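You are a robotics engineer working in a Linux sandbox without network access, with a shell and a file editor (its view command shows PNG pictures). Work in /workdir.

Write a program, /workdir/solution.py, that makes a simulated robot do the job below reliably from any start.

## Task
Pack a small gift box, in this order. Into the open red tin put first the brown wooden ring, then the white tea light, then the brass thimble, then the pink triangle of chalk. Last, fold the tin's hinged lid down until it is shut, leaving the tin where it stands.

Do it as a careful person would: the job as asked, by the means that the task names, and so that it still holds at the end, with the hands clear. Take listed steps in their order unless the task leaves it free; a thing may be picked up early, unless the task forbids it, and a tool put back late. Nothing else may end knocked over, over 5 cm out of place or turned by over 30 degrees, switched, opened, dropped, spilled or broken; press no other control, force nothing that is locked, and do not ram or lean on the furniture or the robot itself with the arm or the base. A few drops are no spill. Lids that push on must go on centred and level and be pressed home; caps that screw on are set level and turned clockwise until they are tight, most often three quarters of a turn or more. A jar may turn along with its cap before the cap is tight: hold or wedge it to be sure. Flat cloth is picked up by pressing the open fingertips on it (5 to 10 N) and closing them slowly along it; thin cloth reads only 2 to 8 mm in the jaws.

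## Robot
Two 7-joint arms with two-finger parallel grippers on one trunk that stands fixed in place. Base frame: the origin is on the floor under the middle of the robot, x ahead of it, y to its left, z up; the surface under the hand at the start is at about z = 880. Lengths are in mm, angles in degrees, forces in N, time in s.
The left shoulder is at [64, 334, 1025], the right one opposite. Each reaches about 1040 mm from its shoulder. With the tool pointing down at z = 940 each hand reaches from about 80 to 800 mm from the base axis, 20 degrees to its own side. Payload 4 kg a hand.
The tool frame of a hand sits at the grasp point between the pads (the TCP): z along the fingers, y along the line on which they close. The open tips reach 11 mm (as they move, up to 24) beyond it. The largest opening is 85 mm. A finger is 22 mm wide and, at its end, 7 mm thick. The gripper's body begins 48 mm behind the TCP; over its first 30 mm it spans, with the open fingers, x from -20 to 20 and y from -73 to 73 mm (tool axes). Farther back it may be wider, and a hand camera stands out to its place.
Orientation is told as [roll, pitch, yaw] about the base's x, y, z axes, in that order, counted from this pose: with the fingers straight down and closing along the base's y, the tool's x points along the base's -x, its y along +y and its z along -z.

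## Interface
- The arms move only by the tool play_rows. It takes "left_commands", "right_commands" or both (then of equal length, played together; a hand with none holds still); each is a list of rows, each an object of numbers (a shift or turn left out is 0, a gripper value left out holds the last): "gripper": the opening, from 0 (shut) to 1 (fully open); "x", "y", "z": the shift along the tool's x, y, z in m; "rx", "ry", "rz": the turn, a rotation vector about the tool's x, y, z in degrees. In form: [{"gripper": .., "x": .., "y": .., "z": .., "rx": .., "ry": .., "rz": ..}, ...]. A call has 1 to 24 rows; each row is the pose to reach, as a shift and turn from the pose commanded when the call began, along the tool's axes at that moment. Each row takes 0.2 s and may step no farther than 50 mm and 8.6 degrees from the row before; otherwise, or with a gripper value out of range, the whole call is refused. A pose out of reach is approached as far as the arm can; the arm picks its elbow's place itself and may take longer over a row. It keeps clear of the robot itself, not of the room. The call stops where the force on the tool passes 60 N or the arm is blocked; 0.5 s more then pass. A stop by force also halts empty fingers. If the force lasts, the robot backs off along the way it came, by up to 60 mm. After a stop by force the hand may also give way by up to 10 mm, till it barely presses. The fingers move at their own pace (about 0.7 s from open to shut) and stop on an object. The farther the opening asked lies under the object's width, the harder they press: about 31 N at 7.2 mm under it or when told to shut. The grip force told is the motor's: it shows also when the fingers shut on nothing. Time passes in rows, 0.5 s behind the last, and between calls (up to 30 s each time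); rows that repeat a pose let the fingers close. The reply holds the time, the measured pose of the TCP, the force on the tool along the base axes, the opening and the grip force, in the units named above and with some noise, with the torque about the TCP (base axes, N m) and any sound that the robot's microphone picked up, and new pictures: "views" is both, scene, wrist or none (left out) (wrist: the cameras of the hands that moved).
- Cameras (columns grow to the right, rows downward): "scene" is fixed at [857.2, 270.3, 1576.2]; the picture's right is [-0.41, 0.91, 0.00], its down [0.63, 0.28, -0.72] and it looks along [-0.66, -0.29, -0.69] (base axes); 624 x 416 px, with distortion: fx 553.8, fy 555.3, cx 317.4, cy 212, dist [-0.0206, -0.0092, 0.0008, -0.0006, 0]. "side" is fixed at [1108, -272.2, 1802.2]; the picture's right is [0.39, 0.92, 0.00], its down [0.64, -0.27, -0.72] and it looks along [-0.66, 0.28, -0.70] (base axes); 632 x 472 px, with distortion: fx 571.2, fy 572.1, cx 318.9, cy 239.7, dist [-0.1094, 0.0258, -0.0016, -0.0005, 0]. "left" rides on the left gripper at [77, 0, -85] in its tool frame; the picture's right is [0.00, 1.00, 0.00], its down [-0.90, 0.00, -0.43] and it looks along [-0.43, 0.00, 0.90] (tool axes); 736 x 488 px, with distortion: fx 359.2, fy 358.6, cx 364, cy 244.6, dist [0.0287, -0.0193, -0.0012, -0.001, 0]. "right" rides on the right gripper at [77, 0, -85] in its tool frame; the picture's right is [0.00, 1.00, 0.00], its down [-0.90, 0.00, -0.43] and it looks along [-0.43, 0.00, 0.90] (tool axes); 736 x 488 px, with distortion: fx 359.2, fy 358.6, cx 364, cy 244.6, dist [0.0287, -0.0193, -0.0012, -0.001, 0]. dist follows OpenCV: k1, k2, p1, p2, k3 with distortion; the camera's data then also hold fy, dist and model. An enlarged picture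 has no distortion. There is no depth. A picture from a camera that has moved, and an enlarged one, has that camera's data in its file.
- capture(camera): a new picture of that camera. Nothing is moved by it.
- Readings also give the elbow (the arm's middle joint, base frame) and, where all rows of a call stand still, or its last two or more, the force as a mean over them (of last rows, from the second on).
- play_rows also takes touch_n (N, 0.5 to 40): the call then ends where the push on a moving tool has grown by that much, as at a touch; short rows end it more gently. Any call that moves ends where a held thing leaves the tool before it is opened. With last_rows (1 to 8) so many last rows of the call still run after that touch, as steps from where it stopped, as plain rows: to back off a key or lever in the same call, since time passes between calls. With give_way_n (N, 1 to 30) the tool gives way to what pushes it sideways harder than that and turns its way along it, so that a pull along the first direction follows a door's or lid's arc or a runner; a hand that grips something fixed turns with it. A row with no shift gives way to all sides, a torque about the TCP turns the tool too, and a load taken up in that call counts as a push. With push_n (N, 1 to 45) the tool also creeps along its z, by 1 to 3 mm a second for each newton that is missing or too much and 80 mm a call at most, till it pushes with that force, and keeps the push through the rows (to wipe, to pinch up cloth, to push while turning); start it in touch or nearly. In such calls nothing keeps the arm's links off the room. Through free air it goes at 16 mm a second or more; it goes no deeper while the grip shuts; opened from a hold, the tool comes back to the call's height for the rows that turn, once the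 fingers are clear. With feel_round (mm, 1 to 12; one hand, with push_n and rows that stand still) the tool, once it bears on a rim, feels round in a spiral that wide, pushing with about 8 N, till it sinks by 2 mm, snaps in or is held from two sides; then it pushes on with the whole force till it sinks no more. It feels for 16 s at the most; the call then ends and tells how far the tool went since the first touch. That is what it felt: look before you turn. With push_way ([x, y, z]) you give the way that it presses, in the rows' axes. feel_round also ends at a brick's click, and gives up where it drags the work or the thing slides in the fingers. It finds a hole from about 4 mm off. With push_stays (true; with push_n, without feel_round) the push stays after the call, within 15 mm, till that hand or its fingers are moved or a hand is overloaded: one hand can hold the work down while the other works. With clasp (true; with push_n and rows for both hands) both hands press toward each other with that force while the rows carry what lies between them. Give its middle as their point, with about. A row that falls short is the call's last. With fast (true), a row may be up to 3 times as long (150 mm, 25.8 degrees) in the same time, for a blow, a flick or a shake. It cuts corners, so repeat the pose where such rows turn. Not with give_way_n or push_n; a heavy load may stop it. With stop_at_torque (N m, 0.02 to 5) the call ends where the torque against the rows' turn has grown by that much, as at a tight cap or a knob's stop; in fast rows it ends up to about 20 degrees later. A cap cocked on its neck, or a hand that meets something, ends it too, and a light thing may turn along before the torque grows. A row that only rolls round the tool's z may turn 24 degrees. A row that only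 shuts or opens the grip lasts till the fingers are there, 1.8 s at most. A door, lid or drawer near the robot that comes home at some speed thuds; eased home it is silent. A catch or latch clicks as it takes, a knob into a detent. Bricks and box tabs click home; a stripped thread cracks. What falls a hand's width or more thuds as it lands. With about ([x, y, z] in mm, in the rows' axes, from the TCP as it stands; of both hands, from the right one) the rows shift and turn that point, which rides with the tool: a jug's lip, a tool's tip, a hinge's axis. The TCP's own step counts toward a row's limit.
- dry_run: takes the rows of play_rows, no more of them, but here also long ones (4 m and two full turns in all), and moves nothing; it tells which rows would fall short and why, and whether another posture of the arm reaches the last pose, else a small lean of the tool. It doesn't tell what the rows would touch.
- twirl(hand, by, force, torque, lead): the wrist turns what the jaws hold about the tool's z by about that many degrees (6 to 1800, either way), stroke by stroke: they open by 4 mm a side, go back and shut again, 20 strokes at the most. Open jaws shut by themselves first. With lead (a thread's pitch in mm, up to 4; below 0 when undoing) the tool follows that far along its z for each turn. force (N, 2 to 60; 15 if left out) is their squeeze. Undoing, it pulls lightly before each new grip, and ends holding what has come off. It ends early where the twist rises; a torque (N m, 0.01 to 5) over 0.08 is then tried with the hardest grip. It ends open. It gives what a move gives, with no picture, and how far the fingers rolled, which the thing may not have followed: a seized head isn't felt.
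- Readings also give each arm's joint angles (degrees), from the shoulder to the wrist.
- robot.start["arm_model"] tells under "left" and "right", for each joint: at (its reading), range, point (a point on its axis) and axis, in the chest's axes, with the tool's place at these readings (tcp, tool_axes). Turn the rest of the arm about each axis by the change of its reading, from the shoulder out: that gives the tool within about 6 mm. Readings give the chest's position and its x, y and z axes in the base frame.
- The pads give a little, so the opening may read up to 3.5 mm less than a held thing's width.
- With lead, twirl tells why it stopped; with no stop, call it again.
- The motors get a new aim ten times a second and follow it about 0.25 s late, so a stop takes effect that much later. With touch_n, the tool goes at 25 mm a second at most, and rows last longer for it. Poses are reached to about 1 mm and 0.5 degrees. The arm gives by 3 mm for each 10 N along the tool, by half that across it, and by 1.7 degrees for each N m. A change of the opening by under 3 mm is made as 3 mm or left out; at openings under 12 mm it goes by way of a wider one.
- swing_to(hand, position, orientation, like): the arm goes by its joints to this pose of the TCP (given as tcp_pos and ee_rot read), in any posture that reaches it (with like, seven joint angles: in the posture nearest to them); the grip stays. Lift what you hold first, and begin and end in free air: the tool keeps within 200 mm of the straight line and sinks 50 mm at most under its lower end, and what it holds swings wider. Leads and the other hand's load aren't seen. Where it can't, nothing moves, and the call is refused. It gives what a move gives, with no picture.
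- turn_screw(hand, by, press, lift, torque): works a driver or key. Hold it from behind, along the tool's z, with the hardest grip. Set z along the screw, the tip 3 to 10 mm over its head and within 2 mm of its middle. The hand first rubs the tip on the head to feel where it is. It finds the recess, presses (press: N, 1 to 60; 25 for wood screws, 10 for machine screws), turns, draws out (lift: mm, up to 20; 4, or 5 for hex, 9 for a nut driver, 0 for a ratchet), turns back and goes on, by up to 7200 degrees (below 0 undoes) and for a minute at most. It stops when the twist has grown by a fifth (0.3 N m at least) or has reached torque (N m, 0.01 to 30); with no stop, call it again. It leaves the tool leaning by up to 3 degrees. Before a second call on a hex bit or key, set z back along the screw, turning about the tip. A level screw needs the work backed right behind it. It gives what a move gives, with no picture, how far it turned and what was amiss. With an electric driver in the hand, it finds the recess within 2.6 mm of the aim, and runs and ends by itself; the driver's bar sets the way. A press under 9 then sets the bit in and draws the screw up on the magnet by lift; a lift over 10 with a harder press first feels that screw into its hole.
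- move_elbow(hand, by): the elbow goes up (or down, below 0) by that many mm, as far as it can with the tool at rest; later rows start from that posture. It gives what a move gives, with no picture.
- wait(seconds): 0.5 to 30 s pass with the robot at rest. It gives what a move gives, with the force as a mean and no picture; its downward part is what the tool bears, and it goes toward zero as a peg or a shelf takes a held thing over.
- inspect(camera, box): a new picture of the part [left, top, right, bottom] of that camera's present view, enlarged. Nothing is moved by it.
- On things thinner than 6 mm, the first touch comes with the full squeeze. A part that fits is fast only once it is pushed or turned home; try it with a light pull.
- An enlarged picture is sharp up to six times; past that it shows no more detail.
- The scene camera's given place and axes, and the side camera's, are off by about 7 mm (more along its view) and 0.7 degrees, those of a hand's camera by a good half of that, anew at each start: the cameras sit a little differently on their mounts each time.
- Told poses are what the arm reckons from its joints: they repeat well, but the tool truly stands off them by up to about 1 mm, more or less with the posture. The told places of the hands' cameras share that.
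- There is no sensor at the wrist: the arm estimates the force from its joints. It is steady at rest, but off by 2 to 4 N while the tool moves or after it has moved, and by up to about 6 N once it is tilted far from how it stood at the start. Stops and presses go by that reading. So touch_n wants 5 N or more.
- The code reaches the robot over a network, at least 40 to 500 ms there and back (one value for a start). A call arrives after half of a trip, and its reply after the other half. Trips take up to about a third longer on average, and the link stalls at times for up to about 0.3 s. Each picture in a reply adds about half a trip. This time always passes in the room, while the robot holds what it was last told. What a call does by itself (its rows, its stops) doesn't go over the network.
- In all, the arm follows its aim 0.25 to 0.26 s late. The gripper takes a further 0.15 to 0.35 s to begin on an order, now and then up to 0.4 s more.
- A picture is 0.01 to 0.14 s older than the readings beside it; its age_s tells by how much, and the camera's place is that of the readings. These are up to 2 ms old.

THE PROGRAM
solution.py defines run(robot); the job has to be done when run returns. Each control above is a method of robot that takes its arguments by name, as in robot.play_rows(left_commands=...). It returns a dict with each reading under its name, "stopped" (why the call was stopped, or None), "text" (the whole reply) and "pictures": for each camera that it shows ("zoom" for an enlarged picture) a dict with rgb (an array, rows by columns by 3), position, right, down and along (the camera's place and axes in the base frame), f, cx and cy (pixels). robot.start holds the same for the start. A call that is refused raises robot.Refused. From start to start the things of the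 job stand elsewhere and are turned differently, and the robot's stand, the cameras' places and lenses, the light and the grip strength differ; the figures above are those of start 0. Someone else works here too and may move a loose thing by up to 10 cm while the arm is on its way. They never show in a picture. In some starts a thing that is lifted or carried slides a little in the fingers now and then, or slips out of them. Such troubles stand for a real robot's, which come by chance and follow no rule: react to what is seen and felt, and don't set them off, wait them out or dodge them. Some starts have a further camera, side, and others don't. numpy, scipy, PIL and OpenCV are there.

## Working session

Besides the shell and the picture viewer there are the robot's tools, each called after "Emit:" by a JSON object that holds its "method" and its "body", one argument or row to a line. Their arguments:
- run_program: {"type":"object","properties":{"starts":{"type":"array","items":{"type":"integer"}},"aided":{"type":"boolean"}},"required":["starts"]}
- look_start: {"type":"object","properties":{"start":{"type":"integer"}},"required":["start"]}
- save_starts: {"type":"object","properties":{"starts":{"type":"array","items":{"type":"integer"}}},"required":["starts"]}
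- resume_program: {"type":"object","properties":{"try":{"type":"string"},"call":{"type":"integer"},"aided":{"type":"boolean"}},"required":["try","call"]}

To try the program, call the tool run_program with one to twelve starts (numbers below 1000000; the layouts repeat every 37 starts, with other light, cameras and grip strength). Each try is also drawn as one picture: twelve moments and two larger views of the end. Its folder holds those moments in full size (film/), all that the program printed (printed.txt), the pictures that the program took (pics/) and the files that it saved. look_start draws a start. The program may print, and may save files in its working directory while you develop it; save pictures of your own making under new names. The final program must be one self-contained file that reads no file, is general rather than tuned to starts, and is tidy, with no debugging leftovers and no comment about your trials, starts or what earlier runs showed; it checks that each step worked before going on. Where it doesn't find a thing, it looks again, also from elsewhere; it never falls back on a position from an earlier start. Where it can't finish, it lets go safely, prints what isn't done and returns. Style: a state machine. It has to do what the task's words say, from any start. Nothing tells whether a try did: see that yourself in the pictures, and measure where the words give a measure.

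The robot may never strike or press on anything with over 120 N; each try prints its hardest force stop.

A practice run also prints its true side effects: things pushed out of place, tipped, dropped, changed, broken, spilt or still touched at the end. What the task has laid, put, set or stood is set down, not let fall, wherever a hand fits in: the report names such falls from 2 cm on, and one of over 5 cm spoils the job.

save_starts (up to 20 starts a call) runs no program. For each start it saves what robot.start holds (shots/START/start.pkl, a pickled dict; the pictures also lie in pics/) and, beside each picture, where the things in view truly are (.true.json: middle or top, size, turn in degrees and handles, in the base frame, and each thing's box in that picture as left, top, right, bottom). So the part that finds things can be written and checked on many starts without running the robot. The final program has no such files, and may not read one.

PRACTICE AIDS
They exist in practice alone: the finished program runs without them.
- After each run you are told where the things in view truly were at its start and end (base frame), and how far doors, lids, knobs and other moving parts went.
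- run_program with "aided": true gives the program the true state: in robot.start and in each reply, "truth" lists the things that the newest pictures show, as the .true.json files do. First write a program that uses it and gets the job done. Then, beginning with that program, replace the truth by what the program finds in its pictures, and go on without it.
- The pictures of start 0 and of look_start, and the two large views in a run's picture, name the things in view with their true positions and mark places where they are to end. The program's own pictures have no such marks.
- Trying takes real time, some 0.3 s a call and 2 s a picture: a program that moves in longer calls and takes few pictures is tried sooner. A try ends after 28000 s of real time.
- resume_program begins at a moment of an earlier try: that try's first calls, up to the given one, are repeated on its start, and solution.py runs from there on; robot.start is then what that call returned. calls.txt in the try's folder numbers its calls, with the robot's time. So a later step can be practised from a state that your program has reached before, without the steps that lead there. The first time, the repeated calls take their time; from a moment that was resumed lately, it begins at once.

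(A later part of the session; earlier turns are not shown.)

Emit:
{"method": "run_program", "body": {
  "starts": [1,3,4,6,8,9,12,14,16,20,25,28],
  "aided": true
}}

```text
start 1: the program ran to its end; ended at 62 s after 36 calls; force stops 0; side effects: none; picture: runs/007_start1/film.png
truly, at the start (base frame, mm): cedar ring middle [237.0, -154.0, 885.0], turned -141.0 degrees; red hinged tin top [450.0, -50.0, 884.0], turned -90.0 degrees; tea light middle [552.0, -46.0, 887.0], turned 120.0 degrees; thimble middle [335.0, -153.0, 890.0], turned 105.0 degrees; tailors chalk middle [364.0, 40.0, 883.0], turned 157.0 degrees; red hinged tin lid middle [501.0, -50.0, 988.0], turned to 92.0 degrees (shut 0.0, open 105.0); striped tea towel middle [450.0, -360.0, 881.0], its own corners [[670.0, -496.0, 881.0], [641.0, -196.0, 881.0], [239.0, -230.0, 881.0], [268.0, -530.0, 881.0]], 100% lying open; red hinged tin middle [450.0, -50.0, 910.0], turned -90.0 degrees; folded hand towel middle [788.0, -327.0, 966.0], its own corners [[709.0, -438.0, 985.0], [685.0, -427.0, 978.0], [881.0, -430.0, 963.0], [863.0, -435.0, 971.0]], 19% lying open
truly, at the end (base frame, mm): cedar ring middle [237.0, -154.0, 885.0], turned -141.0 degrees; red hinged tin top [450.0, -50.0, 884.0], turned -90.0 degrees; tea light middle [552.0, -46.0, 887.0], turned 120.0 degrees; thimble middle [335.0, -153.0, 890.0], turned 105.0 degrees; tailors chalk middle [364.0, 40.0, 883.0], turned 157.0 degrees; red hinged tin lid middle [501.0, -50.0, 988.0], turned to 92.0 degrees (shut 0.0, open 105.0); red hinged tin middle [450.0, -50.0, 910.0], turned -90.0 degrees; ironing press plug middle [255.0, -610.0, 928.0], turned 90.0 degrees; striped tea towel middle [450.0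, -360.0, 881.0], its own corners [[670.0, -496.0, 881.0], [641.0, -196.0, 881.0], [239.0, -230.0, 881.0], [268.0, -530.0, 881.0]], 100% lying open
truly, parts that move: red hinged tin lid turns from 0 (shut) to 105 (open) degrees: 92 at the start, 92 to 92 on the way, 92 at the end
park 3.8 [230.7, 449.8, 1249.8] [-0.2, -0.1, 29.8] F [0.3, -1.3, -0.4] gap 85.2 0.0 [17.7, -16.0, 32.4, 79.2, 9.1, 114.0, 167.7] None {}
survey 6.0 [279.9, -19.8, 1229.8] [-0.2, 0.0, 0.0] F [-0.4, 0.9, -1.8] gap 85.2 0.0 [16.0, 21.0, -66.8, 58.1, 20.9, 112.2, 106.8] None {}
cal 8.2 [420.3, -64.5, 1089.5] [0.1, 0.1, 0.1] F [-1.6, 2.4, -1.8] gap 85.2 0.1 [-0.6, 30.9, -65.1, 74.4, 27.6, 91.3, 119.7] None {}
cal 11.5 [419.7, -65.0, 1090.0] [0.0, 0.0, -90.3] F [-1.5, -0.4, -1.7] gap 85.2 0.1 [10.0, 23.3, -41.4, 74.9, 15.2, 87.3, 40.0] None {}
cal 14.9 [420.1, -65.4, 1090.5] [-0.3, -0.1, 179.9] F [-0.8, 0.6, 0.6] gap 85.2 0.0 [21.6, 20.0, -21.4, 75.3, 6.9, 85.9, -42.4] None {}
park 39.7 [230.3, -449.8, 1248.8] [0.2, 0.2, -30.0] F [0.5, 1.7, -2.9] gap 85.2 0.0 [-2.4, -13.1, 21.8, 79.1, 4.9, 113.1, 175.6] None {}
survey 43.9 [280.6, -18.8, 1229.4] [0.3, -0.1, 0.1] F [1.1, 0.5, -1.7] gap 85.2 0.1 [46.5, 17.6, -18.9, 52.4, 6.2, 111.0, 117.5] None {}
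cal 46.8 [419.2, -36.4, 1089.3] [0.0, 0.2, 0.0] F [0.0, 0.3, 0.3] gap 85.2 0.0 [36.4, 29.4, -17.0, 60.5, 8.1, 91.2, 128.7] None {}
cal 50.9 [420.0, -34.7, 1090.3] [0.2, 0.1, 89.9] F [0.6, -0.9, -1.1] gap 85.2 0.1 [46.1, 28.1, 2.0, 61.1, -1.2, 90.8, 45.7] None {}
cal 54.2 [420.0, -34.3, 1089.2] [0.2, 0.1, -179.6] F [1.0, 0.3, -0.4] gap 85.2 0.1 [56.6, 28.3, 21.3, 62.2, -10.0, 90.9, -38.3] None {}

start 3: the program ran to its end; ended at 66 s after 39 calls; force stops 0; side effects: none; picture: runs/007_start3/film.png
truly, at the start (base frame, mm): cedar ring middle [338.0, -142.0, 885.0], turned -119.0 degrees; red hinged tin top [550.0, -100.0, 884.0], turned -90.0 degrees; tea light middle [571.0, 106.0, 887.0], turned -122.0 degrees; thimble middle [335.0, -220.0, 890.0], turned 129.0 degrees; tailors chalk middle [356.0, 84.0, 883.0], turned 100.0 degrees; red hinged tin lid middle [601.0, -100.0, 988.0], turned to 92.0 degrees (shut 0.0, open 105.0); red hinged tin middle [550.0, -100.0, 910.0], turned -90.0 degrees; striped tea towel middle [550.0, -410.0, 881.0], its own corners [[770.0, -546.0, 881.0], [741.0, -246.0, 881.0], [339.0, -280.0, 881.0], [368.0, -580.0, 881.0]], 100% lying open
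truly, at the end (base frame, mm): cedar ring middle [338.0, -142.0, 885.0], turned -119.0 degrees; red hinged tin top [550.0, -100.0, 884.0], turned -90.0 degrees; tea light middle [571.0, 106.0, 887.0], turned -122.0 degrees; thimble middle [335.0, -220.0, 890.0], turned 129.0 degrees; tailors chalk middle [356.0, 84.0, 883.0], turned 100.0 degrees; red hinged tin lid middle [601.0, -100.0, 988.0], turned to 92.0 degrees (shut 0.0, open 105.0); red hinged tin middle [550.0, -100.0, 910.0], turned -90.0 degrees; ironing press plug middle [355.0, -660.0, 928.0], turned 90.0 degrees
truly, parts that move: red hinged tin lid turns from 0 (shut) to 105 (open) degrees: 92 at the start, 92 to 92 on the way, 92 at the end
park 3.8 [231.4, 449.6, 1250.4] [0.2, -0.1, 29.9] F [0.6, 0.3, -1.3] gap 85.2 0.0 [13.4, -15.1, 30.0, 79.0, 8.4, 113.8, 169.3] None {}
survey 5.3 [379.9, -69.5, 1229.7] [-0.1, 0.0, 0.0] F [0.8, 0.7, 0.7] gap 85.2 0.1 [37.2, 16.5, -2.9, 52.9, 0.9, 110.7, 140.3] None {}
cal 7.7 [520.9, -115.6, 1090.5] [0.1, 0.0, 0.0] F [1.2, -0.3, 1.9] gap 85.2 0.1 [25.1, 27.4, 0.6, 62.3, -0.4, 90.3, 155.5] None {}
cal 11.2 [519.0, -114.5, 1089.6] [-0.1, 0.0, -90.3] F [-0.5, 0.8, -0.6] gap 85.2 0.1 [35.3, 27.6, 18.8, 63.0, -8.7, 90.8, 71.2] None {}
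cal 14.8 [520.1, -115.7, 1089.4] [-0.1, 0.0, -179.8] F [0.8, -0.6, 1.3] gap 85.2 0.1 [44.9, 29.5, 37.5, 63.6, -17.6, 92.1, -11.6] None {}
park 36.0 [232.0, -448.6, 1250.7] [-0.4, 0.2, -29.6] F [0.4, 0.8, -0.1] gap 85.2 0.1 [10.3, -14.3, 28.3, 78.8, 7.7, 113.9, 170.9] None {}
survey 40.9 [370.2, -37.4, 1231.9] [-0.5, -0.1, 1.8] F [-1.3, 1.2, -0.5] gap 85.2 0.1 [49.3, 28.4, -0.7, 33.8, 0.1, 117.3, 128.4] None {}
cal 43.6 [520.5, -84.8, 1088.7] [0.3, 0.1, 0.0] F [-1.5, 1.4, -0.3] gap 85.2 0.1 [41.8, 50.7, -1.1, 19.4, 1.1, 110.2, 137.9] None {}
cal 47.2 [519.6, -85.5, 1091.1] [-0.1, 0.2, 90.1] F [-1.9, 0.1, -1.0] gap 85.2 0.1 [43.4, 49.8, 7.6, 20.7, -6.2, 109.4, 49.4] None {}
cal 50.8 [520.3, -84.7, 1091.2] [0.1, 0.2, 180.0] F [-0.4, 0.4, 0.5] gap 85.2 0.0 [45.0, 49.8, 16.6, 21.0, -13.4, 109.7, -38.7] None {}

start 4: the program ran to its end; ended at 59 s after 39 calls; force stops 0; side effects: none; picture: runs/007_start4/film.png
truly, at the start (base frame, mm): cedar ring middle [383.0, 89.0, 885.0], turned -57.0 degrees; red hinged tin top [450.0, -50.0, 884.0], turned -90.0 degrees; tea light middle [272.0, -127.0, 887.0], turned 44.0 degrees; thimble middle [337.0, -146.0, 890.0], turned 108.0 degrees; tailors chalk middle [308.0, 137.0, 883.0], turned -51.0 degrees; red hinged tin lid middle [501.0, -50.0, 988.0], turned to 92.0 degrees (shut 0.0, open 105.0); red hinged tin middle [450.0, -50.0, 910.0], turned -90.0 degrees; striped tea towel middle [450.0, -360.0, 881.0], its own corners [[670.0, -496.0, 881.0], [641.0, -196.0, 881.0], [239.0, -230.0, 881.0], [268.0, -530.0, 881.0]], 100% lying open
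truly, at the end (base frame, mm): cedar ring middle [383.0, 89.0, 885.0], turned -57.0 degrees; red hinged tin top [450.0, -50.0, 884.0], turned -90.0 degrees; tea light middle [272.0, -127.0, 887.0], turned 44.0 degrees; thimble middle [337.0, -146.0, 890.0], turned 108.0 degrees; tailors chalk middle [308.0, 137.0, 883.0], turned -51.0 degrees; red hinged tin lid middle [501.0, -50.0, 988.0], turned to 92.0 degrees (shut 0.0, open 105.0); red hinged tin middle [450.0, -50.0, 910.0], turned -90.0 degrees; ironing press plug middle [255.0, -610.0, 928.0], turned 90.0 degrees; striped tea towel middle [450.0, -360.0, 881.0], its own corners [[670.0, -496.0, 881.0], [641.0, -196.0, 881.0], [239.0, -230.0, 881.0], [268.0, -530.0, 881.0]], 100% lying open
truly, parts that move: red hinged tin lid turns from 0 (shut) to 105 (open) degrees: 92 at the start, 92 to 92 on the way, 92 at the end
park 3.0 [229.9, 449.7, 1250.2] [0.1, -0.1, 29.9] F [-1.4, -0.8, -1.5] gap 85.3 0.0 [16.2, -15.8, 31.5, 79.3, 9.0, 113.9, 168.2] None {}
survey 4.9 [279.9, -19.9, 1230.5] [0.0, 0.0, 0.0] F [0.2, -0.5, 0.5] gap 85.3 0.0 [47.1, 11.8, -10.5, 59.2, 2.3, 109.1, 123.4] None {}
cal 7.1 [420.9, -65.6, 1089.6] [0.0, 0.0, -0.1] F [-0.4, -0.6, 0.1] gap 85.3 0.1 [33.6, 18.7, -3.5, 75.9, 1.1, 85.5, 142.9] None {}
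cal 10.3 [419.3, -64.7, 1089.7] [-0.3, 0.0, -90.0] F [-0.8, -2.1, 0.4] gap 85.3 0.1 [42.8, 18.5, 9.8, 76.1, -3.2, 85.9, 56.7] None {}
cal 13.4 [420.3, -65.2, 1090.4] [0.1, 0.3, -180.0] F [-0.8, -1.7, 0.0] gap 85.3 0.1 [54.1, 18.9, 26.2, 76.8, -8.0, 85.9, -28.6] None {}
park 33.3 [229.2, -450.1, 1250.2] [0.0, -0.2, -30.3] F [1.0, -1.0, 0.1] gap 85.3 0.0 [13.0, -15.4, 29.9, 79.3, 8.4, 113.8, 169.1] None {}
survey 37.0 [280.4, -19.7, 1229.2] [0.0, 0.1, 0.0] F [-1.0, -0.4, -1.0] gap 85.3 0.0 [45.7, 17.7, -20.0, 52.4, 6.3, 110.8, 117.3] None {}
cal 39.7 [419.7, -35.9, 1090.2] [-0.1, 0.1, 0.0] F [-0.3, 0.9, -1.4] gap 85.3 0.0 [35.8, 29.4, -18.1, 60.6, 8.7, 91.1, 128.5] None {}
cal 43.1 [420.2, -34.4, 1090.5] [-0.2, 0.0, 89.9] F [0.2, 0.8, -0.9] gap 85.3 0.0 [46.2, 27.9, 1.7, 61.5, -0.6, 90.5, 45.4] None {}
cal 46.3 [419.7, -35.5, 1089.3] [0.0, 0.0, -179.6] F [-1.3, 1.5, -1.4] gap 85.3 0.0 [56.5, 28.5, 20.8, 61.9, -9.8, 91.2, -38.6] None {}

start 6: the program ran to its end; ended at 53 s after 36 calls; force stops 0; side effects: none; picture: runs/007_start6/film.png
truly, at the start (base frame, mm): cedar ring middle [340.0, 84.0, 885.0], turned -150.0 degrees; red hinged tin top [500.0, 0.0, 884.0], turned -90.0 degrees; tea light middle [300.0, 208.0, 887.0], turned -121.0 degrees; thimble middle [494.0, 193.0, 890.0], turned -165.0 degrees; tailors chalk middle [613.0, 223.0, 883.0], turned -30.0 degrees; red hinged tin lid middle [551.0, 0.0, 988.0], turned to 92.0 degrees (shut 0.0, open 105.0); red hinged tin middle [500.0, 0.0, 910.0], turned -90.0 degrees; striped tea towel middle [500.0, -310.0, 881.0], its own corners [[720.0, -446.0, 881.0], [691.0, -146.0, 881.0], [289.0, -180.0, 881.0], [318.0, -480.0, 881.0]], 100% lying open
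truly, at the end (base frame, mm): cedar ring middle [325.0, 4.0, 885.0], turned -156.0 degrees; red hinged tin top [500.0, 0.0, 884.0], turned -90.0 degrees; tea light middle [300.0, 208.0, 887.0], turned -121.0 degrees; thimble middle [494.0, 193.0, 890.0], turned -165.0 degrees; tailors chalk middle [613.0, 223.0, 883.0], turned -30.0 degrees; red hinged tin lid middle [551.0, 0.0, 988.0], turned to 92.0 degrees (shut 0.0, open 105.0); red hinged tin middle [500.0, 0.0, 910.0], turned -90.0 degrees; ironing press plug middle [305.0, -560.0, 928.0], turned 90.0 degrees
truly, parts that move: red hinged tin lid turns from 0 (shut) to 105 (open) degrees: 92 at the start, 92 to 92 on the way, 92 at the end
park 2.2 [229.7, 450.3, 1250.3] [-0.1, -0.1, 30.1] F [0.8, -2.2, 1.0] gap 85.1 0.0 [45.7, -23.4, 41.2, 79.4, 17.1, 117.5, 151.0] None {}
survey 3.4 [329.8, 30.1, 1230.3] [-0.1, -0.1, 0.0] F [0.7, 1.7, -0.1] gap 85.1 0.0 [51.6, 22.8, -3.2, 43.5, 1.5, 113.8, 126.1] None {}
cal 5.2 [470.1, -15.4, 1089.4] [0.1, 0.1, 0.0] F [0.0, 3.4, 3.5] gap 85.1 0.1 [37.1, 28.9, -0.3, 60.1, 0.0, 91.1, 142.7] None {}
cal 8.4 [470.3, -14.1, 1090.2] [-0.2, 0.0, -90.0] F [0.6, 2.5, 0.5] gap 85.1 0.0 [46.6, 29.2, 17.7, 60.2, -8.7, 91.9, 58.7] None {}
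cal 11.5 [469.5, -15.2, 1089.4] [-0.2, 0.2, -179.9] F [-0.2, 1.5, 0.8] gap 85.1 0.1 [56.3, 30.5, 36.5, 61.7, -17.7, 92.6, -24.5] None {}
park 21.3 [230.4, -450.1, 1252.4] [-0.2, -0.1, -30.0] F [0.2, 3.4, 1.2] gap 85.1 0.0 [13.9, -15.1, 30.5, 78.6, 8.5, 114.2, 169.3] None {}
survey 25.2 [330.5, 30.6, 1231.6] [0.0, 0.0, 0.1] F [0.4, 0.5, -0.5] gap 85.1 0.0 [56.2, 14.9, 13.4, 54.8, -3.7, 110.6, 135.4] None {}
cal 27.1 [469.9, 14.0, 1089.0] [-0.1, 0.2, 0.0] F [0.9, 0.1, 0.6] gap 85.1 0.0 [46.9, 29.1, 18.1, 60.6, -8.8, 91.6, 148.8] None {}
cal 30.2 [470.3, 15.5, 1090.3] [-0.1, 0.1, 90.2] F [0.4, -0.6, 0.0] gap 85.1 0.0 [56.5, 30.8, 37.2, 61.2, -18.1, 93.1, 65.4] None {}
cal 34.0 [469.2, 14.6, 1089.9] [0.1, 0.2, 179.8] F [0.1, 0.5, 2.0] gap 85.1 0.0 [65.1, 34.8, 57.0, 62.0, -28.8, 96.2, -16.7] None {}

start 8: the program ran to its end; ended at 52 s after 36 calls; force stops 0; side effects: none; picture: runs/007_start8/film.png
truly, at the start (base frame, mm): cedar ring middle [422.0, -210.0, 885.0], turned -14.0 degrees; red hinged tin top [500.0, -100.0, 884.0], turned -90.0 degrees; tea light middle [345.0, 119.0, 887.0], turned -54.0 degrees; thimble middle [397.0, 17.0, 890.0], turned 24.0 degrees; tailors chalk middle [311.0, -76.0, 883.0], turned -115.0 degrees; red hinged tin lid middle [551.0, -100.0, 988.0], turned to 92.0 degrees (shut 0.0, open 105.0); red hinged tin middle [500.0, -100.0, 910.0], turned -90.0 degrees; striped tea towel middle [500.0, -410.0, 881.0], its own corners [[720.0, -546.0, 881.0], [691.0, -246.0, 881.0], [289.0, -280.0, 881.0], [318.0, -580.0, 881.0]], 100% lying open
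truly, at the end (base frame, mm): cedar ring middle [422.0, -210.0, 885.0], turned -14.0 degrees; red hinged tin top [500.0, -100.0, 884.0], turned -90.0 degrees; tea light middle [345.0, 119.0, 887.0], turned -54.0 degrees; thimble middle [397.0, 17.0, 890.0], turned 24.0 degrees; tailors chalk middle [311.0, -76.0, 883.0], turned -115.0 degrees; red hinged tin lid middle [551.0, -100.0, 988.0], turned to 92.0 degrees (shut 0.0, open 105.0); red hinged tin middle [500.0, -100.0, 910.0], turned -90.0 degrees; ironing press plug middle [305.0, -660.0, 928.0], turned 90.0 degrees
truly, parts that move: red hinged tin lid turns from 0 (shut) to 105 (open) degrees: 92 at the start, 92 to 92 on the way, 92 at the end
park 2.9 [229.1, 450.3, 1250.0] [0.1, 0.0, 30.0] F [0.6, -3.5, -0.4] gap 85.2 0.0 [25.7, -17.7, 35.7, 79.3, 11.4, 114.8, 163.5] None {}
survey 4.7 [330.1, -70.4, 1230.2] [-0.2, 0.0, 0.0] F [-0.6, 0.5, -1.2] gap 85.2 0.1 [2.3, 21.9, -72.7, 59.0, 22.8, 112.6, 115.4] None {}
cal 6.5 [469.9, -114.4, 1088.7] [0.0, 0.2, 0.1] F [-0.4, 2.0, 0.0] gap 85.2 0.1 [-8.2, 35.2, -69.4, 71.2, 32.6, 94.2, 125.5] None {}
cal 9.5 [470.2, -115.5, 1091.3] [0.1, 0.3, -90.4] F [-1.3, 0.7, -1.2] gap 85.2 0.0 [0.4, 26.5, -45.3, 71.6, 18.3, 88.9, 46.7] None {}
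cal 12.6 [470.2, -114.8, 1090.4] [0.0, 0.1, -179.9] F [0.2, 2.0, 0.2] gap 85.2 0.1 [11.6, 22.8, -25.3, 72.0, 9.6, 87.1, -35.6] None {}
park 27.7 [232.0, -450.2, 1251.8] [-0.1, 0.2, -29.7] F [-0.5, 1.5, 0.8] gap 85.2 0.1 [-126.0, 22.6, -130.9, 76.6, 19.1, 117.5, 152.1] None {}
survey 31.5 [330.2, -70.3, 1230.9] [-0.3, -0.3, 0.0] F [-0.5, -0.2, 0.5] gap 85.2 0.1 [55.8, 28.9, -0.2, 33.2, 0.2, 117.6, 124.1] None {}
cal 33.3 [470.7, -84.0, 1090.0] [0.1, 0.3, 0.0] F [-1.7, -0.3, 0.9] gap 85.2 0.0 [44.7, 40.9, -1.0, 38.7, 0.5, 100.7, 134.7] None {}
cal 36.4 [469.2, -85.0, 1089.8] [-0.2, -0.1, 90.1] F [0.3, -1.5, 0.4] gap 85.2 0.1 [50.9, 40.5, 16.0, 40.1, -10.2, 100.3, 49.4] None {}
cal 39.4 [470.2, -85.1, 1090.4] [-0.1, 0.0, -179.9] F [-0.1, 0.3, 0.3] gap 85.2 0.0 [56.0, 41.9, 32.1, 39.8, -21.3, 102.2, -35.7] None {}

start 9: the program ran to its end; ended at 56 s after 36 calls; force stops 0; side effects: none; picture: runs/007_start9/film.png
truly, at the start (base frame, mm): cedar ring middle [331.0, -32.0, 885.0], turned -59.0 degrees; red hinged tin top [500.0, -50.0, 884.0], turned -90.0 degrees; tea light middle [595.0, 17.0, 887.0], turned 30.0 degrees; thimble middle [450.0, 41.0, 890.0], turned -160.0 degrees; tailors chalk middle [371.0, 39.0, 883.0], turned -100.0 degrees; red hinged tin lid middle [551.0, -50.0, 988.0], turned to 92.0 degrees (shut 0.0, open 105.0); striped tea towel middle [499.0, -360.0, 881.0], its own corners [[719.0, -496.0, 881.0], [691.0, -196.0, 881.0], [289.0, -230.0, 881.0], [318.0, -530.0, 881.0]], 100% lying open; red hinged tin middle [500.0, -50.0, 910.0], turned -90.0 degrees
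truly, at the end (base frame, mm): cedar ring middle [331.0, -32.0, 885.0], turned -59.0 degrees; red hinged tin top [500.0, -50.0, 884.0], turned -90.0 degrees; tea light middle [595.0, 17.0, 887.0], turned 30.0 degrees; thimble middle [450.0, 41.0, 890.0], turned -160.0 degrees; tailors chalk middle [371.0, 39.0, 883.0], turned -100.0 degrees; red hinged tin lid middle [551.0, -50.0, 988.0], turned to 92.0 degrees (shut 0.0, open 105.0); red hinged tin middle [500.0, -50.0, 910.0], turned -90.0 degrees; ironing press plug middle [305.0, -610.0, 928.0], turned 90.0 degrees
truly, parts that move: red hinged tin lid turns from 0 (shut) to 105 (open) degrees: 92 at the start, 92 to 92 on the way, 92 at the end
park 3.0 [229.7, 450.6, 1250.1] [0.0, 0.0, 30.1] F [0.9, -0.3, 1.0] gap 85.3 0.2 [13.5, -15.3, 30.4, 79.2, 8.4, 113.9, 169.3] None {}
survey 5.1 [330.0, -19.6, 1230.2] [-0.1, 0.0, 0.0] F [-0.7, -1.7, -0.9] gap 85.3 0.0 [17.9, 24.8, -62.0, 51.8, 23.9, 114.1, 112.6] None {}
cal 7.1 [470.2, -65.6, 1090.3] [0.1, 0.1, 0.0] F [0.6, -0.3, -0.2] gap 85.3 0.1 [2.7, 35.2, -60.6, 65.6, 30.1, 94.5, 124.5] None {}
cal 10.2 [469.6, -64.9, 1089.8] [0.0, -0.1, -89.9] F [0.7, -0.5, -0.3] gap 85.3 0.2 [11.9, 28.8, -37.9, 66.1, 17.3, 90.5, 44.0] None {}
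cal 13.3 [470.3, -65.4, 1090.3] [-0.2, 0.0, 179.7] F [-0.3, -0.5, 0.1] gap 85.3 0.0 [21.5, 25.7, -19.2, 66.6, 8.1, 88.8, -39.3] None {}
park 27.4 [232.0, -449.6, 1250.2] [0.0, 0.3, -30.0] F [-1.9, -0.2, -0.7] gap 85.3 0.1 [-1.7, -12.8, 22.0, 78.7, 5.2, 113.4, 175.3] None {}
survey 31.6 [330.3, -19.5, 1230.0] [0.0, -0.3, -0.2] F [0.6, 1.4, 1.8] gap 85.3 0.0 [44.3, 22.0, -16.0, 45.6, 6.7, 113.0, 123.7] None {}
cal 34.2 [468.4, -35.1, 1089.0] [0.2, 0.0, 0.3] F [-0.6, -0.1, 0.8] gap 85.3 0.0 [35.3, 34.9, -14.8, 51.1, 8.6, 95.0, 133.0] None {}
cal 37.5 [469.9, -34.6, 1090.0] [0.2, 0.1, 90.2] F [-0.1, 1.2, 0.8] gap 85.3 0.1 [43.2, 34.0, 4.2, 51.2, -2.6, 94.9, 49.8] None {}
cal 41.4 [471.3, -35.6, 1089.2] [0.0, -0.2, 179.5] F [0.1, 0.2, 1.3] gap 85.3 0.1 [51.6, 34.9, 23.2, 51.4, -13.2, 96.0, -33.1] None {}

start 12: the program ran to its end; ended at 62 s after 33 calls; force stops 0; side effects: none; picture: runs/007_start12/film.png
truly, at the start (base frame, mm): cedar ring middle [331.0, -158.0, 885.0], turned 84.0 degrees; red hinged tin top [550.0, -50.0, 884.0], turned -90.0 degrees; tea light middle [591.0, 73.0, 887.0], turned -2.0 degrees; thimble middle [561.0, 149.0, 890.0], turned -62.0 degrees; tailors chalk middle [468.0, 159.0, 883.0], turned -116.0 degrees; red hinged tin lid middle [601.0, -50.0, 988.0], turned to 92.0 degrees (shut 0.0, open 105.0); red hinged tin middle [550.0, -50.0, 910.0], turned -90.0 degrees; striped tea towel middle [550.0, -360.0, 881.0], its own corners [[770.0, -496.0, 881.0], [741.0, -196.0, 881.0], [339.0, -230.0, 881.0], [368.0, -530.0, 881.0]], 100% lying open
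truly, at the end (base frame, mm): cedar ring middle [331.0, -158.0, 885.0], turned 84.0 degrees; red hinged tin top [550.0, -50.0, 884.0], turned -90.0 degrees; tea light middle [591.0, 73.0, 887.0], turned -2.0 degrees; thimble middle [561.0, 149.0, 890.0], turned -62.0 degrees; tailors chalk middle [468.0, 159.0, 883.0], turned -116.0 degrees; red hinged tin lid middle [601.0, -50.0, 988.0], turned to 92.0 degrees (shut 0.0, open 105.0); red hinged tin middle [550.0, -50.0, 910.0], turned -90.0 degrees; ironing press plug middle [355.0, -610.0, 928.0], turned 90.0 degrees
truly, parts that move: red hinged tin lid turns from 0 (shut) to 105 (open) degrees: 92 at the start, 92 to 92 on the way, 92 at the end
park 3.5 [230.7, 449.5, 1249.9] [0.0, -0.3, 30.1] F [-0.9, -0.2, 0.0] gap 85.2 0.0 [5.2, -14.2, 25.6, 79.2, 6.7, 113.2, 172.3] None {}
survey 5.3 [379.3, -19.8, 1229.7] [-0.1, 0.0, 0.0] F [-0.8, -0.3, 0.0] gap 85.2 0.0 [42.4, 22.0, -3.3, 44.9, 1.4, 113.3, 135.2] None {}
cal 8.0 [520.8, -65.2, 1089.8] [-0.1, 0.1, 0.0] F [-0.5, -0.5, 0.6] gap 85.2 0.1 [29.4, 31.3, -0.7, 56.1, 0.3, 92.8, 150.0] None {}
cal 11.8 [520.2, -64.7, 1090.5] [0.0, 0.1, -90.2] F [0.3, 0.7, 0.1] gap 85.2 0.0 [38.6, 31.2, 17.8, 56.8, -9.2, 93.1, 66.0] None {}
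cal 15.7 [519.7, -64.6, 1089.9] [-0.1, 0.1, -179.8] F [0.1, 0.3, 0.0] gap 85.2 0.1 [47.4, 32.9, 36.3, 57.6, -18.9, 94.5, -17.0] None {}
park 32.6 [228.0, -450.6, 1248.6] [0.2, 0.1, -30.2] F [0.1, 0.9, -0.5] gap 85.2 0.1 [13.8, -15.6, 30.7, 79.6, 8.4, 113.7, 169.2] None {}
survey 37.2 [378.7, -19.1, 1231.9] [-0.4, 0.2, 0.0] F [-1.4, -1.0, -0.6] gap 85.2 0.1 [40.9, 27.9, -16.5, 35.7, 8.2, 116.9, 128.2] None {}
cal 40.6 [519.2, -35.8, 1089.1] [0.1, -0.1, -0.1] F [-1.4, -0.3, -0.5] gap 85.2 0.2 [33.5, 42.3, -15.5, 37.6, 10.7, 101.0, 137.0] None {}
cal 44.6 [519.6, -34.8, 1090.0] [0.0, -0.2, 89.9] F [-1.0, -0.1, 1.0] gap 85.2 0.0 [38.2, 41.5, -0.5, 37.6, 0.4, 101.1, 51.6] None {}
cal 48.4 [520.4, -35.0, 1090.2] [0.1, 0.1, -179.7] F [-1.1, -0.3, -0.7] gap 85.2 0.1 [44.0, 41.5, 17.5, 38.3, -11.7, 101.3, -33.4] None {}

start 14: the program ran to its end; ended at 54 s after 33 calls; force stops 0; side effects: none; picture: runs/007_start14/film.png
truly, at the start (base frame, mm): cedar ring middle [284.0, 133.0, 885.0], turned -128.0 degrees; red hinged tin top [450.0, 0.0, 884.0], turned -90.0 degrees; tea light middle [469.0, 196.0, 887.0], turned -167.0 degrees; thimble middle [373.0, 175.0, 890.0], turned -70.0 degrees; tailors chalk middle [538.0, 71.0, 883.0], turned 175.0 degrees; red hinged tin lid middle [501.0, 0.0, 988.0], turned to 92.0 degrees (shut 0.0, open 105.0); red hinged tin middle [450.0, 0.0, 910.0], turned -90.0 degrees; striped tea towel middle [449.0, -310.0, 881.0], its own corners [[669.0, -446.0, 881.0], [641.0, -146.0, 881.0], [239.0, -180.0, 881.0], [268.0, -480.0, 881.0]], 100% lying open
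truly, at the end (base frame, mm): cedar ring middle [284.0, 133.0, 885.0], turned -128.0 degrees; red hinged tin top [450.0, 0.0, 884.0], turned -90.0 degrees; tea light middle [469.0, 196.0, 887.0], turned -167.0 degrees; thimble middle [373.0, 175.0, 890.0], turned -70.0 degrees; tailors chalk middle [538.0, 71.0, 883.0], turned 175.0 degrees; red hinged tin lid middle [501.0, 0.0, 988.0], turned to 92.0 degrees (shut 0.0, open 105.0); red hinged tin middle [450.0, 0.0, 910.0], turned -90.0 degrees; ironing press plug middle [255.0, -560.0, 928.0], turned 90.0 degrees; folded hand towel middle [788.0, -277.0, 966.0], its own corners [[709.0, -388.0, 985.0], [685.0, -378.0, 978.0], [881.0, -381.0, 963.0], [863.0, -385.0, 971.0]], 19% lying open; folded hand towel middle [787.0, -273.0, 932.0], turned 90.0 degrees; striped tea towel middle [449.0, -310.0, 881.0], its own corners [[669.0, -446.0, 881.0], [641.0, -146.0, 881.0], [239.0, -180.0, 881.0], [268.0, -480.0, 881.0]], 100% lying open; folded hand towel middle [791.0, -269.0, 897.0], turned 88.0 degrees
truly, parts that move: red hinged tin lid turns from 0 (shut) to 105 (open) degrees: 92 at the start, 92 to 92 on the way, 92 at the end
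park 2.2 [230.0, 450.9, 1249.9] [-0.1, -0.1, 30.2] F [-1.1, -1.3, -1.5] gap 85.1 0.0 [-2.3, -13.2, 21.8, 79.0, 5.1, 113.1, 175.5] None {}
survey 3.8 [280.0, 30.5, 1230.1] [-0.1, -0.2, 0.0] F [1.2, -2.9, -0.7] gap 85.1 0.0 [55.1, 18.1, -6.1, 50.7, 2.2, 111.3, 119.9] None {}
cal 6.0 [419.2, -15.6, 1089.5] [0.0, 0.0, 0.0] F [-1.7, -1.1, -0.6] gap 85.1 0.2 [40.0, 22.9, -1.7, 69.6, 0.6, 87.5, 138.5] None {}
cal 9.2 [420.6, -14.5, 1089.6] [-0.3, 0.3, -90.2] F [-1.6, -0.9, -0.4] gap 85.1 0.1 [50.6, 23.2, 16.0, 69.7, -6.6, 88.0, 54.2] None {}
cal 12.4 [420.0, -15.0, 1090.2] [0.1, 0.1, 180.0] F [-1.3, -2.1, -1.0] gap 85.1 0.0 [61.6, 24.5, 34.1, 70.2, -13.3, 89.1, -29.9] None {}
park 23.0 [230.0, -448.1, 1251.7] [-0.2, -0.3, -30.1] F [-4.6, 0.1, -2.4] gap 85.1 0.1 [17.6, -16.1, 31.5, 79.0, 9.5, 114.2, 166.8] None {}
survey 26.5 [279.5, 29.7, 1230.5] [0.0, 0.0, -0.2] F [-0.5, -0.5, -1.9] gap 85.1 0.0 [31.2, 12.3, -31.8, 60.3, 6.8, 109.0, 120.0] None {}
cal 28.6 [419.9, 15.5, 1089.9] [0.0, 0.0, -0.1] F [-1.5, -1.0, -0.5] gap 85.1 0.0 [24.2, 25.5, -28.4, 68.7, 11.8, 88.6, 129.6] None {}
cal 31.9 [420.0, 14.6, 1091.0] [0.2, 0.0, 90.4] F [-0.5, -1.2, -1.4] gap 85.1 0.1 [34.6, 23.7, -10.5, 68.6, 4.0, 88.2, 45.3] None {}
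cal 35.1 [420.0, 15.2, 1089.6] [0.1, 0.2, 179.9] F [-0.4, 0.2, -0.9] gap 85.1 0.0 [44.9, 22.7, 6.2, 69.9, -2.4, 87.3, -39.0] None {}

start 16: the program ran to its end; ended at 61 s after 39 calls; force stops 0; side effects: none; picture: runs/007_start16/film.png
truly, at the start (base frame, mm): cedar ring middle [368.0, -214.0, 885.0], turned 3.0 degrees; red hinged tin top [500.0, -100.0, 884.0], turned -90.0 degrees; tea light middle [285.0, -153.0, 887.0], turned 33.0 degrees; thimble middle [429.0, -106.0, 890.0], turned -118.0 degrees; tailors chalk middle [313.0, -77.0, 883.0], turned -174.0 degrees; red hinged tin lid middle [551.0, -100.0, 988.0], turned to 92.0 degrees (shut 0.0, open 105.0); red hinged tin middle [500.0, -100.0, 910.0], turned -90.0 degrees; striped tea towel middle [500.0, -410.0, 881.0], its own corners [[720.0, -546.0, 881.0], [691.0, -246.0, 881.0], [289.0, -280.0, 881.0], [318.0, -580.0, 881.0]], 100% lying open
truly, at the end (base frame, mm): cedar ring middle [368.0, -214.0, 885.0], turned 3.0 degrees; red hinged tin top [500.0, -100.0, 884.0], turned -90.0 degrees; tea light middle [285.0, -153.0, 887.0], turned 33.0 degrees; thimble middle [429.0, -106.0, 890.0], turned -118.0 degrees; tailors chalk middle [313.0, -77.0, 883.0], turned -174.0 degrees; red hinged tin lid middle [551.0, -100.0, 988.0], turned to 92.0 degrees (shut 0.0, open 105.0); red hinged tin middle [500.0, -100.0, 910.0], turned -90.0 degrees; ironing press plug middle [305.0, -660.0, 928.0], turned 90.0 degrees; striped tea towel middle [500.0, -410.0, 881.0], its own corners [[720.0, -546.0, 881.0], [691.0, -246.0, 881.0], [289.0, -280.0, 881.0], [318.0, -580.0, 881.0]], 100% lying open
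truly, parts that move: red hinged tin lid turns from 0 (shut) to 105 (open) degrees: 92 at the start, 92 to 92 on the way, 92 at the end
park 4.2 [230.8, 450.1, 1249.9] [0.2, -0.1, 29.7] F [-1.0, 0.6, 0.8] gap 85.1 0.2 [-1.7, -13.2, 21.7, 79.0, 5.5, 113.1, 175.4] None {}
survey 6.2 [330.1, -70.3, 1230.2] [-0.2, 0.1, -0.1] F [-0.8, -0.6, 0.4] gap 85.1 0.1 [174.3, -20.9, 101.6, 62.1, 22.2, 112.2, 116.7] None {}
cal 8.2 [469.8, -113.9, 1089.8] [0.2, -0.1, 0.1] F [-0.2, -1.0, 0.7] gap 85.1 0.0 [166.3, -34.6, 106.4, 74.4, 33.0, 93.6, 126.1] None {}
cal 11.3 [470.4, -115.2, 1090.3] [0.1, 0.0, -90.3] F [0.6, -0.1, -0.2] gap 85.1 0.0 [170.6, -28.9, 120.5, 74.0, 24.7, 90.2, 43.2] None {}
cal 14.5 [470.4, -115.3, 1090.1] [-0.1, 0.0, -179.6] F [-0.6, -0.2, 0.2] gap 85.1 0.1 [170.8, -28.7, 121.2, 74.1, 24.2, 90.0, -45.8] None {}
park 40.0 [230.6, -449.2, 1250.3] [0.2, -0.2, -30.0] F [-1.7, 1.1, 0.5] gap 85.1 0.0 [45.6, -23.3, 41.0, 79.4, 16.9, 117.3, 151.1] None {}
survey 45.7 [329.3, -69.7, 1231.0] [-0.1, 0.1, -0.1] F [0.1, 0.8, 0.8] gap 85.1 0.1 [55.6, 29.1, -0.5, 32.8, 0.1, 118.1, 124.1] None {}
cal 47.7 [470.9, -84.9, 1090.7] [0.0, 0.0, -0.1] F [-0.4, 0.0, 0.5] gap 85.1 0.0 [44.7, 40.8, -1.2, 38.8, 0.8, 100.4, 134.6] None {}
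cal 50.9 [469.4, -85.2, 1090.2] [-0.2, -0.2, 90.4] F [0.5, 0.4, 0.3] gap 85.1 0.1 [50.8, 40.6, 15.6, 39.6, -10.0, 100.6, 48.9] None {}
cal 54.0 [469.7, -85.5, 1090.1] [0.0, 0.0, 179.9] F [-0.4, 1.4, 1.0] gap 85.1 0.0 [55.9, 41.7, 31.5, 40.0, -20.8, 101.9, -35.7] None {}

start 20: the program ran to its end; ended at 56 s after 39 calls; force stops 0; side effects: none; picture: runs/007_start20/film.png
truly, at the start (base frame, mm): cedar ring middle [346.0, -109.0, 885.0], turned 164.0 degrees; red hinged tin top [550.0, 0.0, 884.0], turned -90.0 degrees; tea light middle [340.0, 88.0, 887.0], turned 4.0 degrees; thimble middle [356.0, 38.0, 890.0], turned -83.0 degrees; tailors chalk middle [676.0, 131.0, 883.0], turned -179.0 degrees; red hinged tin lid middle [601.0, 0.0, 988.0], turned to 92.0 degrees (shut 0.0, open 105.0); red hinged tin middle [550.0, 0.0, 910.0], turned -90.0 degrees; striped tea towel middle [550.0, -310.0, 881.0], its own corners [[770.0, -446.0, 881.0], [741.0, -146.0, 881.0], [339.0, -180.0, 881.0], [368.0, -480.0, 881.0]], 100% lying open
truly, at the end (base frame, mm): cedar ring middle [346.0, -109.0, 885.0], turned 164.0 degrees; red hinged tin top [550.0, 0.0, 884.0], turned -90.0 degrees; tea light middle [415.0, 107.0, 887.0], turned 6.0 degrees; thimble middle [356.0, 38.0, 890.0], turned -83.0 degrees; tailors chalk middle [676.0, 131.0, 883.0], turned -179.0 degrees; red hinged tin lid middle [601.0, 0.0, 988.0], turned to 92.0 degrees (shut 0.0, open 105.0); red hinged tin middle [550.0, 0.0, 910.0], turned -90.0 degrees; ironing press plug middle [355.0, -560.0, 928.0], turned 90.0 degrees
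truly, parts that move: red hinged tin lid turns from 0 (shut) to 105 (open) degrees: 92 at the start, 92 to 92 on the way, 92 at the end
park 2.5 [229.8, 449.8, 1249.8] [0.0, 0.2, 29.7] F [3.0, 0.4, -0.9] gap 85.3 0.1 [10.0, -14.6, 28.7, 79.1, 7.5, 113.8, 171.2] None {}
survey 4.1 [380.4, 29.4, 1229.5] [0.0, 0.0, 0.0] F [0.9, -2.2, -0.5] gap 85.3 0.0 [47.9, 28.9, -0.8, 33.5, 0.5, 117.6, 131.6] None {}
cal 5.9 [519.7, -14.9, 1090.2] [0.1, 0.1, 0.0] F [-0.1, 0.5, -2.1] gap 85.3 0.0 [33.6, 35.6, -1.5, 48.4, 0.7, 96.0, 145.3] None {}
cal 9.0 [519.9, -14.6, 1089.6] [0.0, -0.2, -90.0] F [-0.6, -1.0, -2.9] gap 85.3 0.1 [41.6, 35.9, 17.1, 48.8, -9.9, 96.6, 61.3] None {}
cal 12.1 [520.0, -14.8, 1090.4] [0.0, 0.1, -180.0] F [-0.6, -2.1, -1.5] gap 85.3 0.1 [49.0, 37.2, 35.4, 49.6, -20.7, 98.0, -22.5] None {}
park 26.0 [229.7, -449.7, 1249.8] [0.1, 0.0, -29.9] F [1.2, -0.5, -2.1] gap 85.3 0.1 [17.0, -15.9, 32.0, 79.2, 9.1, 114.1, 167.9] None {}
survey 29.9 [379.3, 30.2, 1230.0] [0.1, -0.2, -0.1] F [3.1, 1.2, -0.4] gap 85.3 0.0 [37.7, 21.0, -10.6, 46.7, 4.3, 112.6, 134.2] None {}
cal 32.7 [519.6, 14.9, 1089.4] [0.2, 0.1, -0.2] F [2.4, 1.3, -1.3] gap 85.3 0.1 [30.2, 36.1, -9.9, 48.2, 6.0, 96.2, 142.5] None {}
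cal 35.8 [519.8, 14.2, 1089.9] [-0.2, 0.1, 90.2] F [2.4, 2.0, -1.8] gap 85.3 0.1 [38.2, 35.3, 8.9, 49.1, -5.2, 95.7, 58.4] None {}
cal 38.8 [519.4, 14.9, 1089.8] [0.1, 0.0, -179.8] F [2.2, 0.0, -1.5] gap 85.3 0.1 [45.7, 36.2, 27.2, 49.6, -15.9, 97.0, -25.4] None {}

start 25: the program ran to its end; ended at 61 s after 39 calls; force stops 0; side effects: none; picture: runs/007_start25/film.png
truly, at the start (base frame, mm): cedar ring middle [335.0, 17.0, 885.0], turned 56.0 degrees; red hinged tin top [550.0, -50.0, 884.0], turned -90.0 degrees; tea light middle [420.0, 43.0, 887.0], turned 132.0 degrees; thimble middle [363.0, 137.0, 890.0], turned 138.0 degrees; tailors chalk middle [684.0, 100.0, 883.0], turned -87.0 degrees; red hinged tin lid middle [601.0, -50.0, 988.0], turned to 92.0 degrees (shut 0.0, open 105.0); red hinged tin middle [550.0, -50.0, 910.0], turned -90.0 degrees; striped tea towel middle [549.0, -360.0, 881.0], its own corners [[769.0, -496.0, 881.0], [741.0, -196.0, 881.0], [339.0, -230.0, 881.0], [368.0, -530.0, 881.0]], 100% lying open
truly, at the end (base frame, mm): cedar ring middle [335.0, 17.0, 885.0], turned 56.0 degrees; red hinged tin top [550.0, -50.0, 884.0], turned -90.0 degrees; tea light middle [373.0, 76.0, 887.0], turned 132.0 degrees; thimble middle [363.0, 137.0, 890.0], turned 138.0 degrees; tailors chalk middle [684.0, 100.0, 883.0], turned -87.0 degrees; red hinged tin lid middle [601.0, -50.0, 988.0], turned to 92.0 degrees (shut 0.0, open 105.0); red hinged tin middle [550.0, -50.0, 910.0], turned -90.0 degrees; ironing press plug middle [355.0, -610.0, 928.0], turned 90.0 degrees
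truly, parts that move: red hinged tin lid turns from 0 (shut) to 105 (open) degrees: 92 at the start, 92 to 92 on the way, 92 at the end
park 3.1 [230.0, 450.0, 1250.4] [0.0, -0.1, 30.2] F [-1.5, -1.3, 0.6] gap 85.1 0.1 [5.5, -14.1, 26.0, 79.0, 6.7, 113.5, 172.3] None {}
survey 4.5 [379.5, -19.8, 1230.1] [-0.1, 0.1, 0.0] F [-0.3, -0.1, 0.6] gap 85.1 0.2 [42.0, 22.1, -3.9, 44.6, 1.6, 113.5, 135.0] None {}
cal 6.5 [520.7, -65.5, 1090.4] [0.1, 0.0, 0.0] F [-1.0, 0.3, 0.8] gap 85.1 0.0 [29.2, 31.0, -0.9, 56.3, 0.4, 92.6, 150.0] None {}
cal 9.7 [520.1, -64.5, 1089.5] [-0.1, 0.0, -90.0] F [-0.9, 0.5, -0.2] gap 85.1 0.0 [38.5, 31.3, 17.5, 56.8, -9.0, 93.1, 66.2] None {}
cal 12.8 [519.6, -63.9, 1090.2] [-0.1, 0.1, 180.0] F [-0.3, 0.2, -0.2] gap 85.1 0.0 [47.3, 32.9, 36.2, 57.5, -18.8, 94.6, -17.4] None {}
park 23.3 [230.6, -450.3, 1250.2] [-0.1, 0.2, -30.0] F [-0.5, -0.5, 0.0] gap 85.1 0.1 [3.6, -13.5, 25.1, 78.8, 6.3, 113.6, 173.4] None {}
survey 27.7 [377.4, -19.6, 1231.0] [-0.2, 0.0, -0.2] F [0.2, -0.8, -0.2] gap 85.1 0.0 [41.2, 27.8, -16.4, 36.1, 8.3, 116.7, 128.2] None {}
cal 30.4 [520.1, -35.0, 1090.1] [0.2, 0.0, -0.3] F [-1.1, 0.3, -0.3] gap 85.1 0.0 [33.5, 42.5, -15.4, 37.0, 10.7, 101.5, 137.4] None {}
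cal 33.7 [519.7, -35.7, 1089.8] [0.1, -0.1, 90.2] F [-1.0, -0.4, -0.9] gap 85.1 0.1 [38.2, 41.7, -0.4, 37.4, 0.3, 101.1, 51.3] None {}
cal 36.9 [520.3, -34.8, 1089.9] [0.1, -0.1, -180.0] F [-0.3, 0.0, 2.2] gap 85.1 0.1 [43.8, 41.5, 17.1, 38.3, -11.6, 101.3, -33.2] None {}

start 28: the program ran to its end; ended at 66 s after 36 calls; force stops 0; side effects: none; picture: runs/007_start28/film.png
truly, at the start (base frame, mm): cedar ring middle [264.0, -96.0, 885.0], turned 38.0 degrees; red hinged tin top [450.0, -50.0, 884.0], turned -90.0 degrees; tea light middle [412.0, 112.0, 887.0], turned 99.0 degrees; thimble middle [473.0, 45.0, 890.0], turned -119.0 degrees; tailors chalk middle [233.0, 79.0, 883.0], turned 110.0 degrees; red hinged tin lid middle [501.0, -50.0, 988.0], turned to 92.0 degrees (shut 0.0, open 105.0); red hinged tin middle [450.0, -50.0, 910.0], turned -90.0 degrees; striped tea towel middle [450.0, -360.0, 881.0], its own corners [[670.0, -496.0, 881.0], [641.0, -196.0, 881.0], [239.0, -230.0, 881.0], [268.0, -530.0, 881.0]], 100% lying open; folded hand towel middle [788.0, -327.0, 966.0], its own corners [[709.0, -438.0, 985.0], [685.0, -427.0, 978.0], [881.0, -430.0, 963.0], [863.0, -435.0, 971.0]], 19% lying open
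truly, at the end (base frame, mm): cedar ring middle [264.0, -96.0, 885.0], turned 38.0 degrees; tea light middle [412.0, 112.0, 887.0], turned 99.0 degrees; thimble middle [473.0, 45.0, 890.0], turned -119.0 degrees; tailors chalk middle [233.0, 79.0, 883.0], turned 110.0 degrees; red hinged tin lid middle [501.0, -50.0, 988.0], turned to 92.0 degrees (shut 0.0, open 105.0); red hinged tin middle [450.0, -50.0, 910.0], turned -90.0 degrees; ironing press plug middle [255.0, -610.0, 928.0], turned 90.0 degrees; striped tea towel middle [450.0, -360.0, 881.0], its own corners [[670.0, -496.0, 881.0], [641.0, -196.0, 881.0], [239.0, -230.0, 881.0], [268.0, -530.0, 881.0]], 100% lying open
truly, parts that move: red hinged tin lid turns from 0 (shut) to 105 (open) degrees: 92 at the start, 92 to 92 on the way, 92 at the end
park 2.9 [230.0, 450.6, 1250.5] [-0.1, -0.1, 29.9] F [1.9, -0.3, -1.3] gap 85.1 0.1 [-2.0, -13.2, 22.0, 78.9, 5.2, 113.2, 175.6] None {}
survey 5.2 [279.8, -19.7, 1229.9] [-0.2, -0.1, 0.0] F [-0.3, -1.2, -1.0] gap 85.1 0.1 [19.6, 18.2, -56.9, 58.3, 16.4, 110.9, 110.8] None {}
cal 7.8 [419.3, -65.2, 1089.7] [0.0, 0.1, 0.1] F [-0.7, -0.1, -0.6] gap 85.1 0.0 [4.0, 26.5, -53.3, 74.7, 20.9, 88.9, 125.4] None {}
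cal 11.6 [420.5, -64.6, 1090.4] [0.1, 0.3, -90.2] F [-1.1, -0.6, -0.1] gap 85.1 0.2 [15.2, 21.3, -32.0, 75.3, 11.0, 86.1, 43.8] None {}
cal 15.3 [420.1, -65.4, 1089.7] [0.1, 0.1, -179.8] F [-0.2, -1.8, -1.0] gap 85.1 0.0 [26.9, 19.3, -13.9, 75.6, 4.7, 85.7, -40.1] None {}
park 32.0 [230.2, -450.4, 1249.2] [-0.1, 0.3, -30.0] F [-1.1, -0.6, -0.4] gap 85.1 0.1 [-2.6, -12.9, 21.5, 79.0, 5.2, 113.3, 175.7] None {}
survey 36.4 [280.4, -20.2, 1231.3] [-0.1, -0.1, 0.2] F [0.0, -0.4, -2.4] gap 85.1 0.1 [38.5, 19.3, -33.9, 51.7, 11.5, 111.6, 113.3] None {}
cal 39.1 [419.9, -34.3, 1089.8] [0.1, 0.1, -0.2] F [1.4, -0.5, -0.7] gap 85.1 0.1 [29.4, 31.3, -31.1, 60.3, 15.5, 92.2, 124.0] None {}
cal 42.9 [420.3, -35.5, 1089.7] [-0.2, 0.2, 90.2] F [0.2, -0.3, -1.7] gap 85.1 0.0 [38.7, 28.7, -12.2, 61.2, 5.9, 90.5, 40.4] None {}
cal 47.4 [419.4, -36.1, 1089.3] [0.1, -0.1, 179.7] F [2.1, -0.6, -0.7] gap 85.1 0.1 [48.4, 28.1, 5.7, 61.5, -2.8, 90.6, -43.1] None {}
```

```bash
cd /workdir; cat > dev/mo.py <<'E'
import sys,pickle,cv2,numpy as np
out=sys.argv[1]; cols=int(sys.argv[2]); w=int(sys.argv[3]); ims=[]
for f in sys.argv[4:]:
    im=cv2.imread(f) if f.endswith('png') else pickle.load(open(f,'rb'))['pic']['rgb'][:,:,::-1]
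    im=cv2.resize(im,(w,w*2//3),interpolation=cv2.INTER_AREA).copy()
    cv2.putText(im,f.replace('runs/','').replace('pics/','').replace('snap_','')[-30:-4],(5,w*2//3-8),0,0.5,(0,255,255),1); ims.append(im)
while len(ims)%cols: ims.append(ims[0]*0)
cv2.imwrite(out,np.vstack([np.hstack(ims[i:i+cols]) for i in range(0,len(ims),cols)]))
E
python3 dev/mo.py dev/m1.png 4 480 runs/007_start9/snap*.pkl
```

```text
(no output)
```

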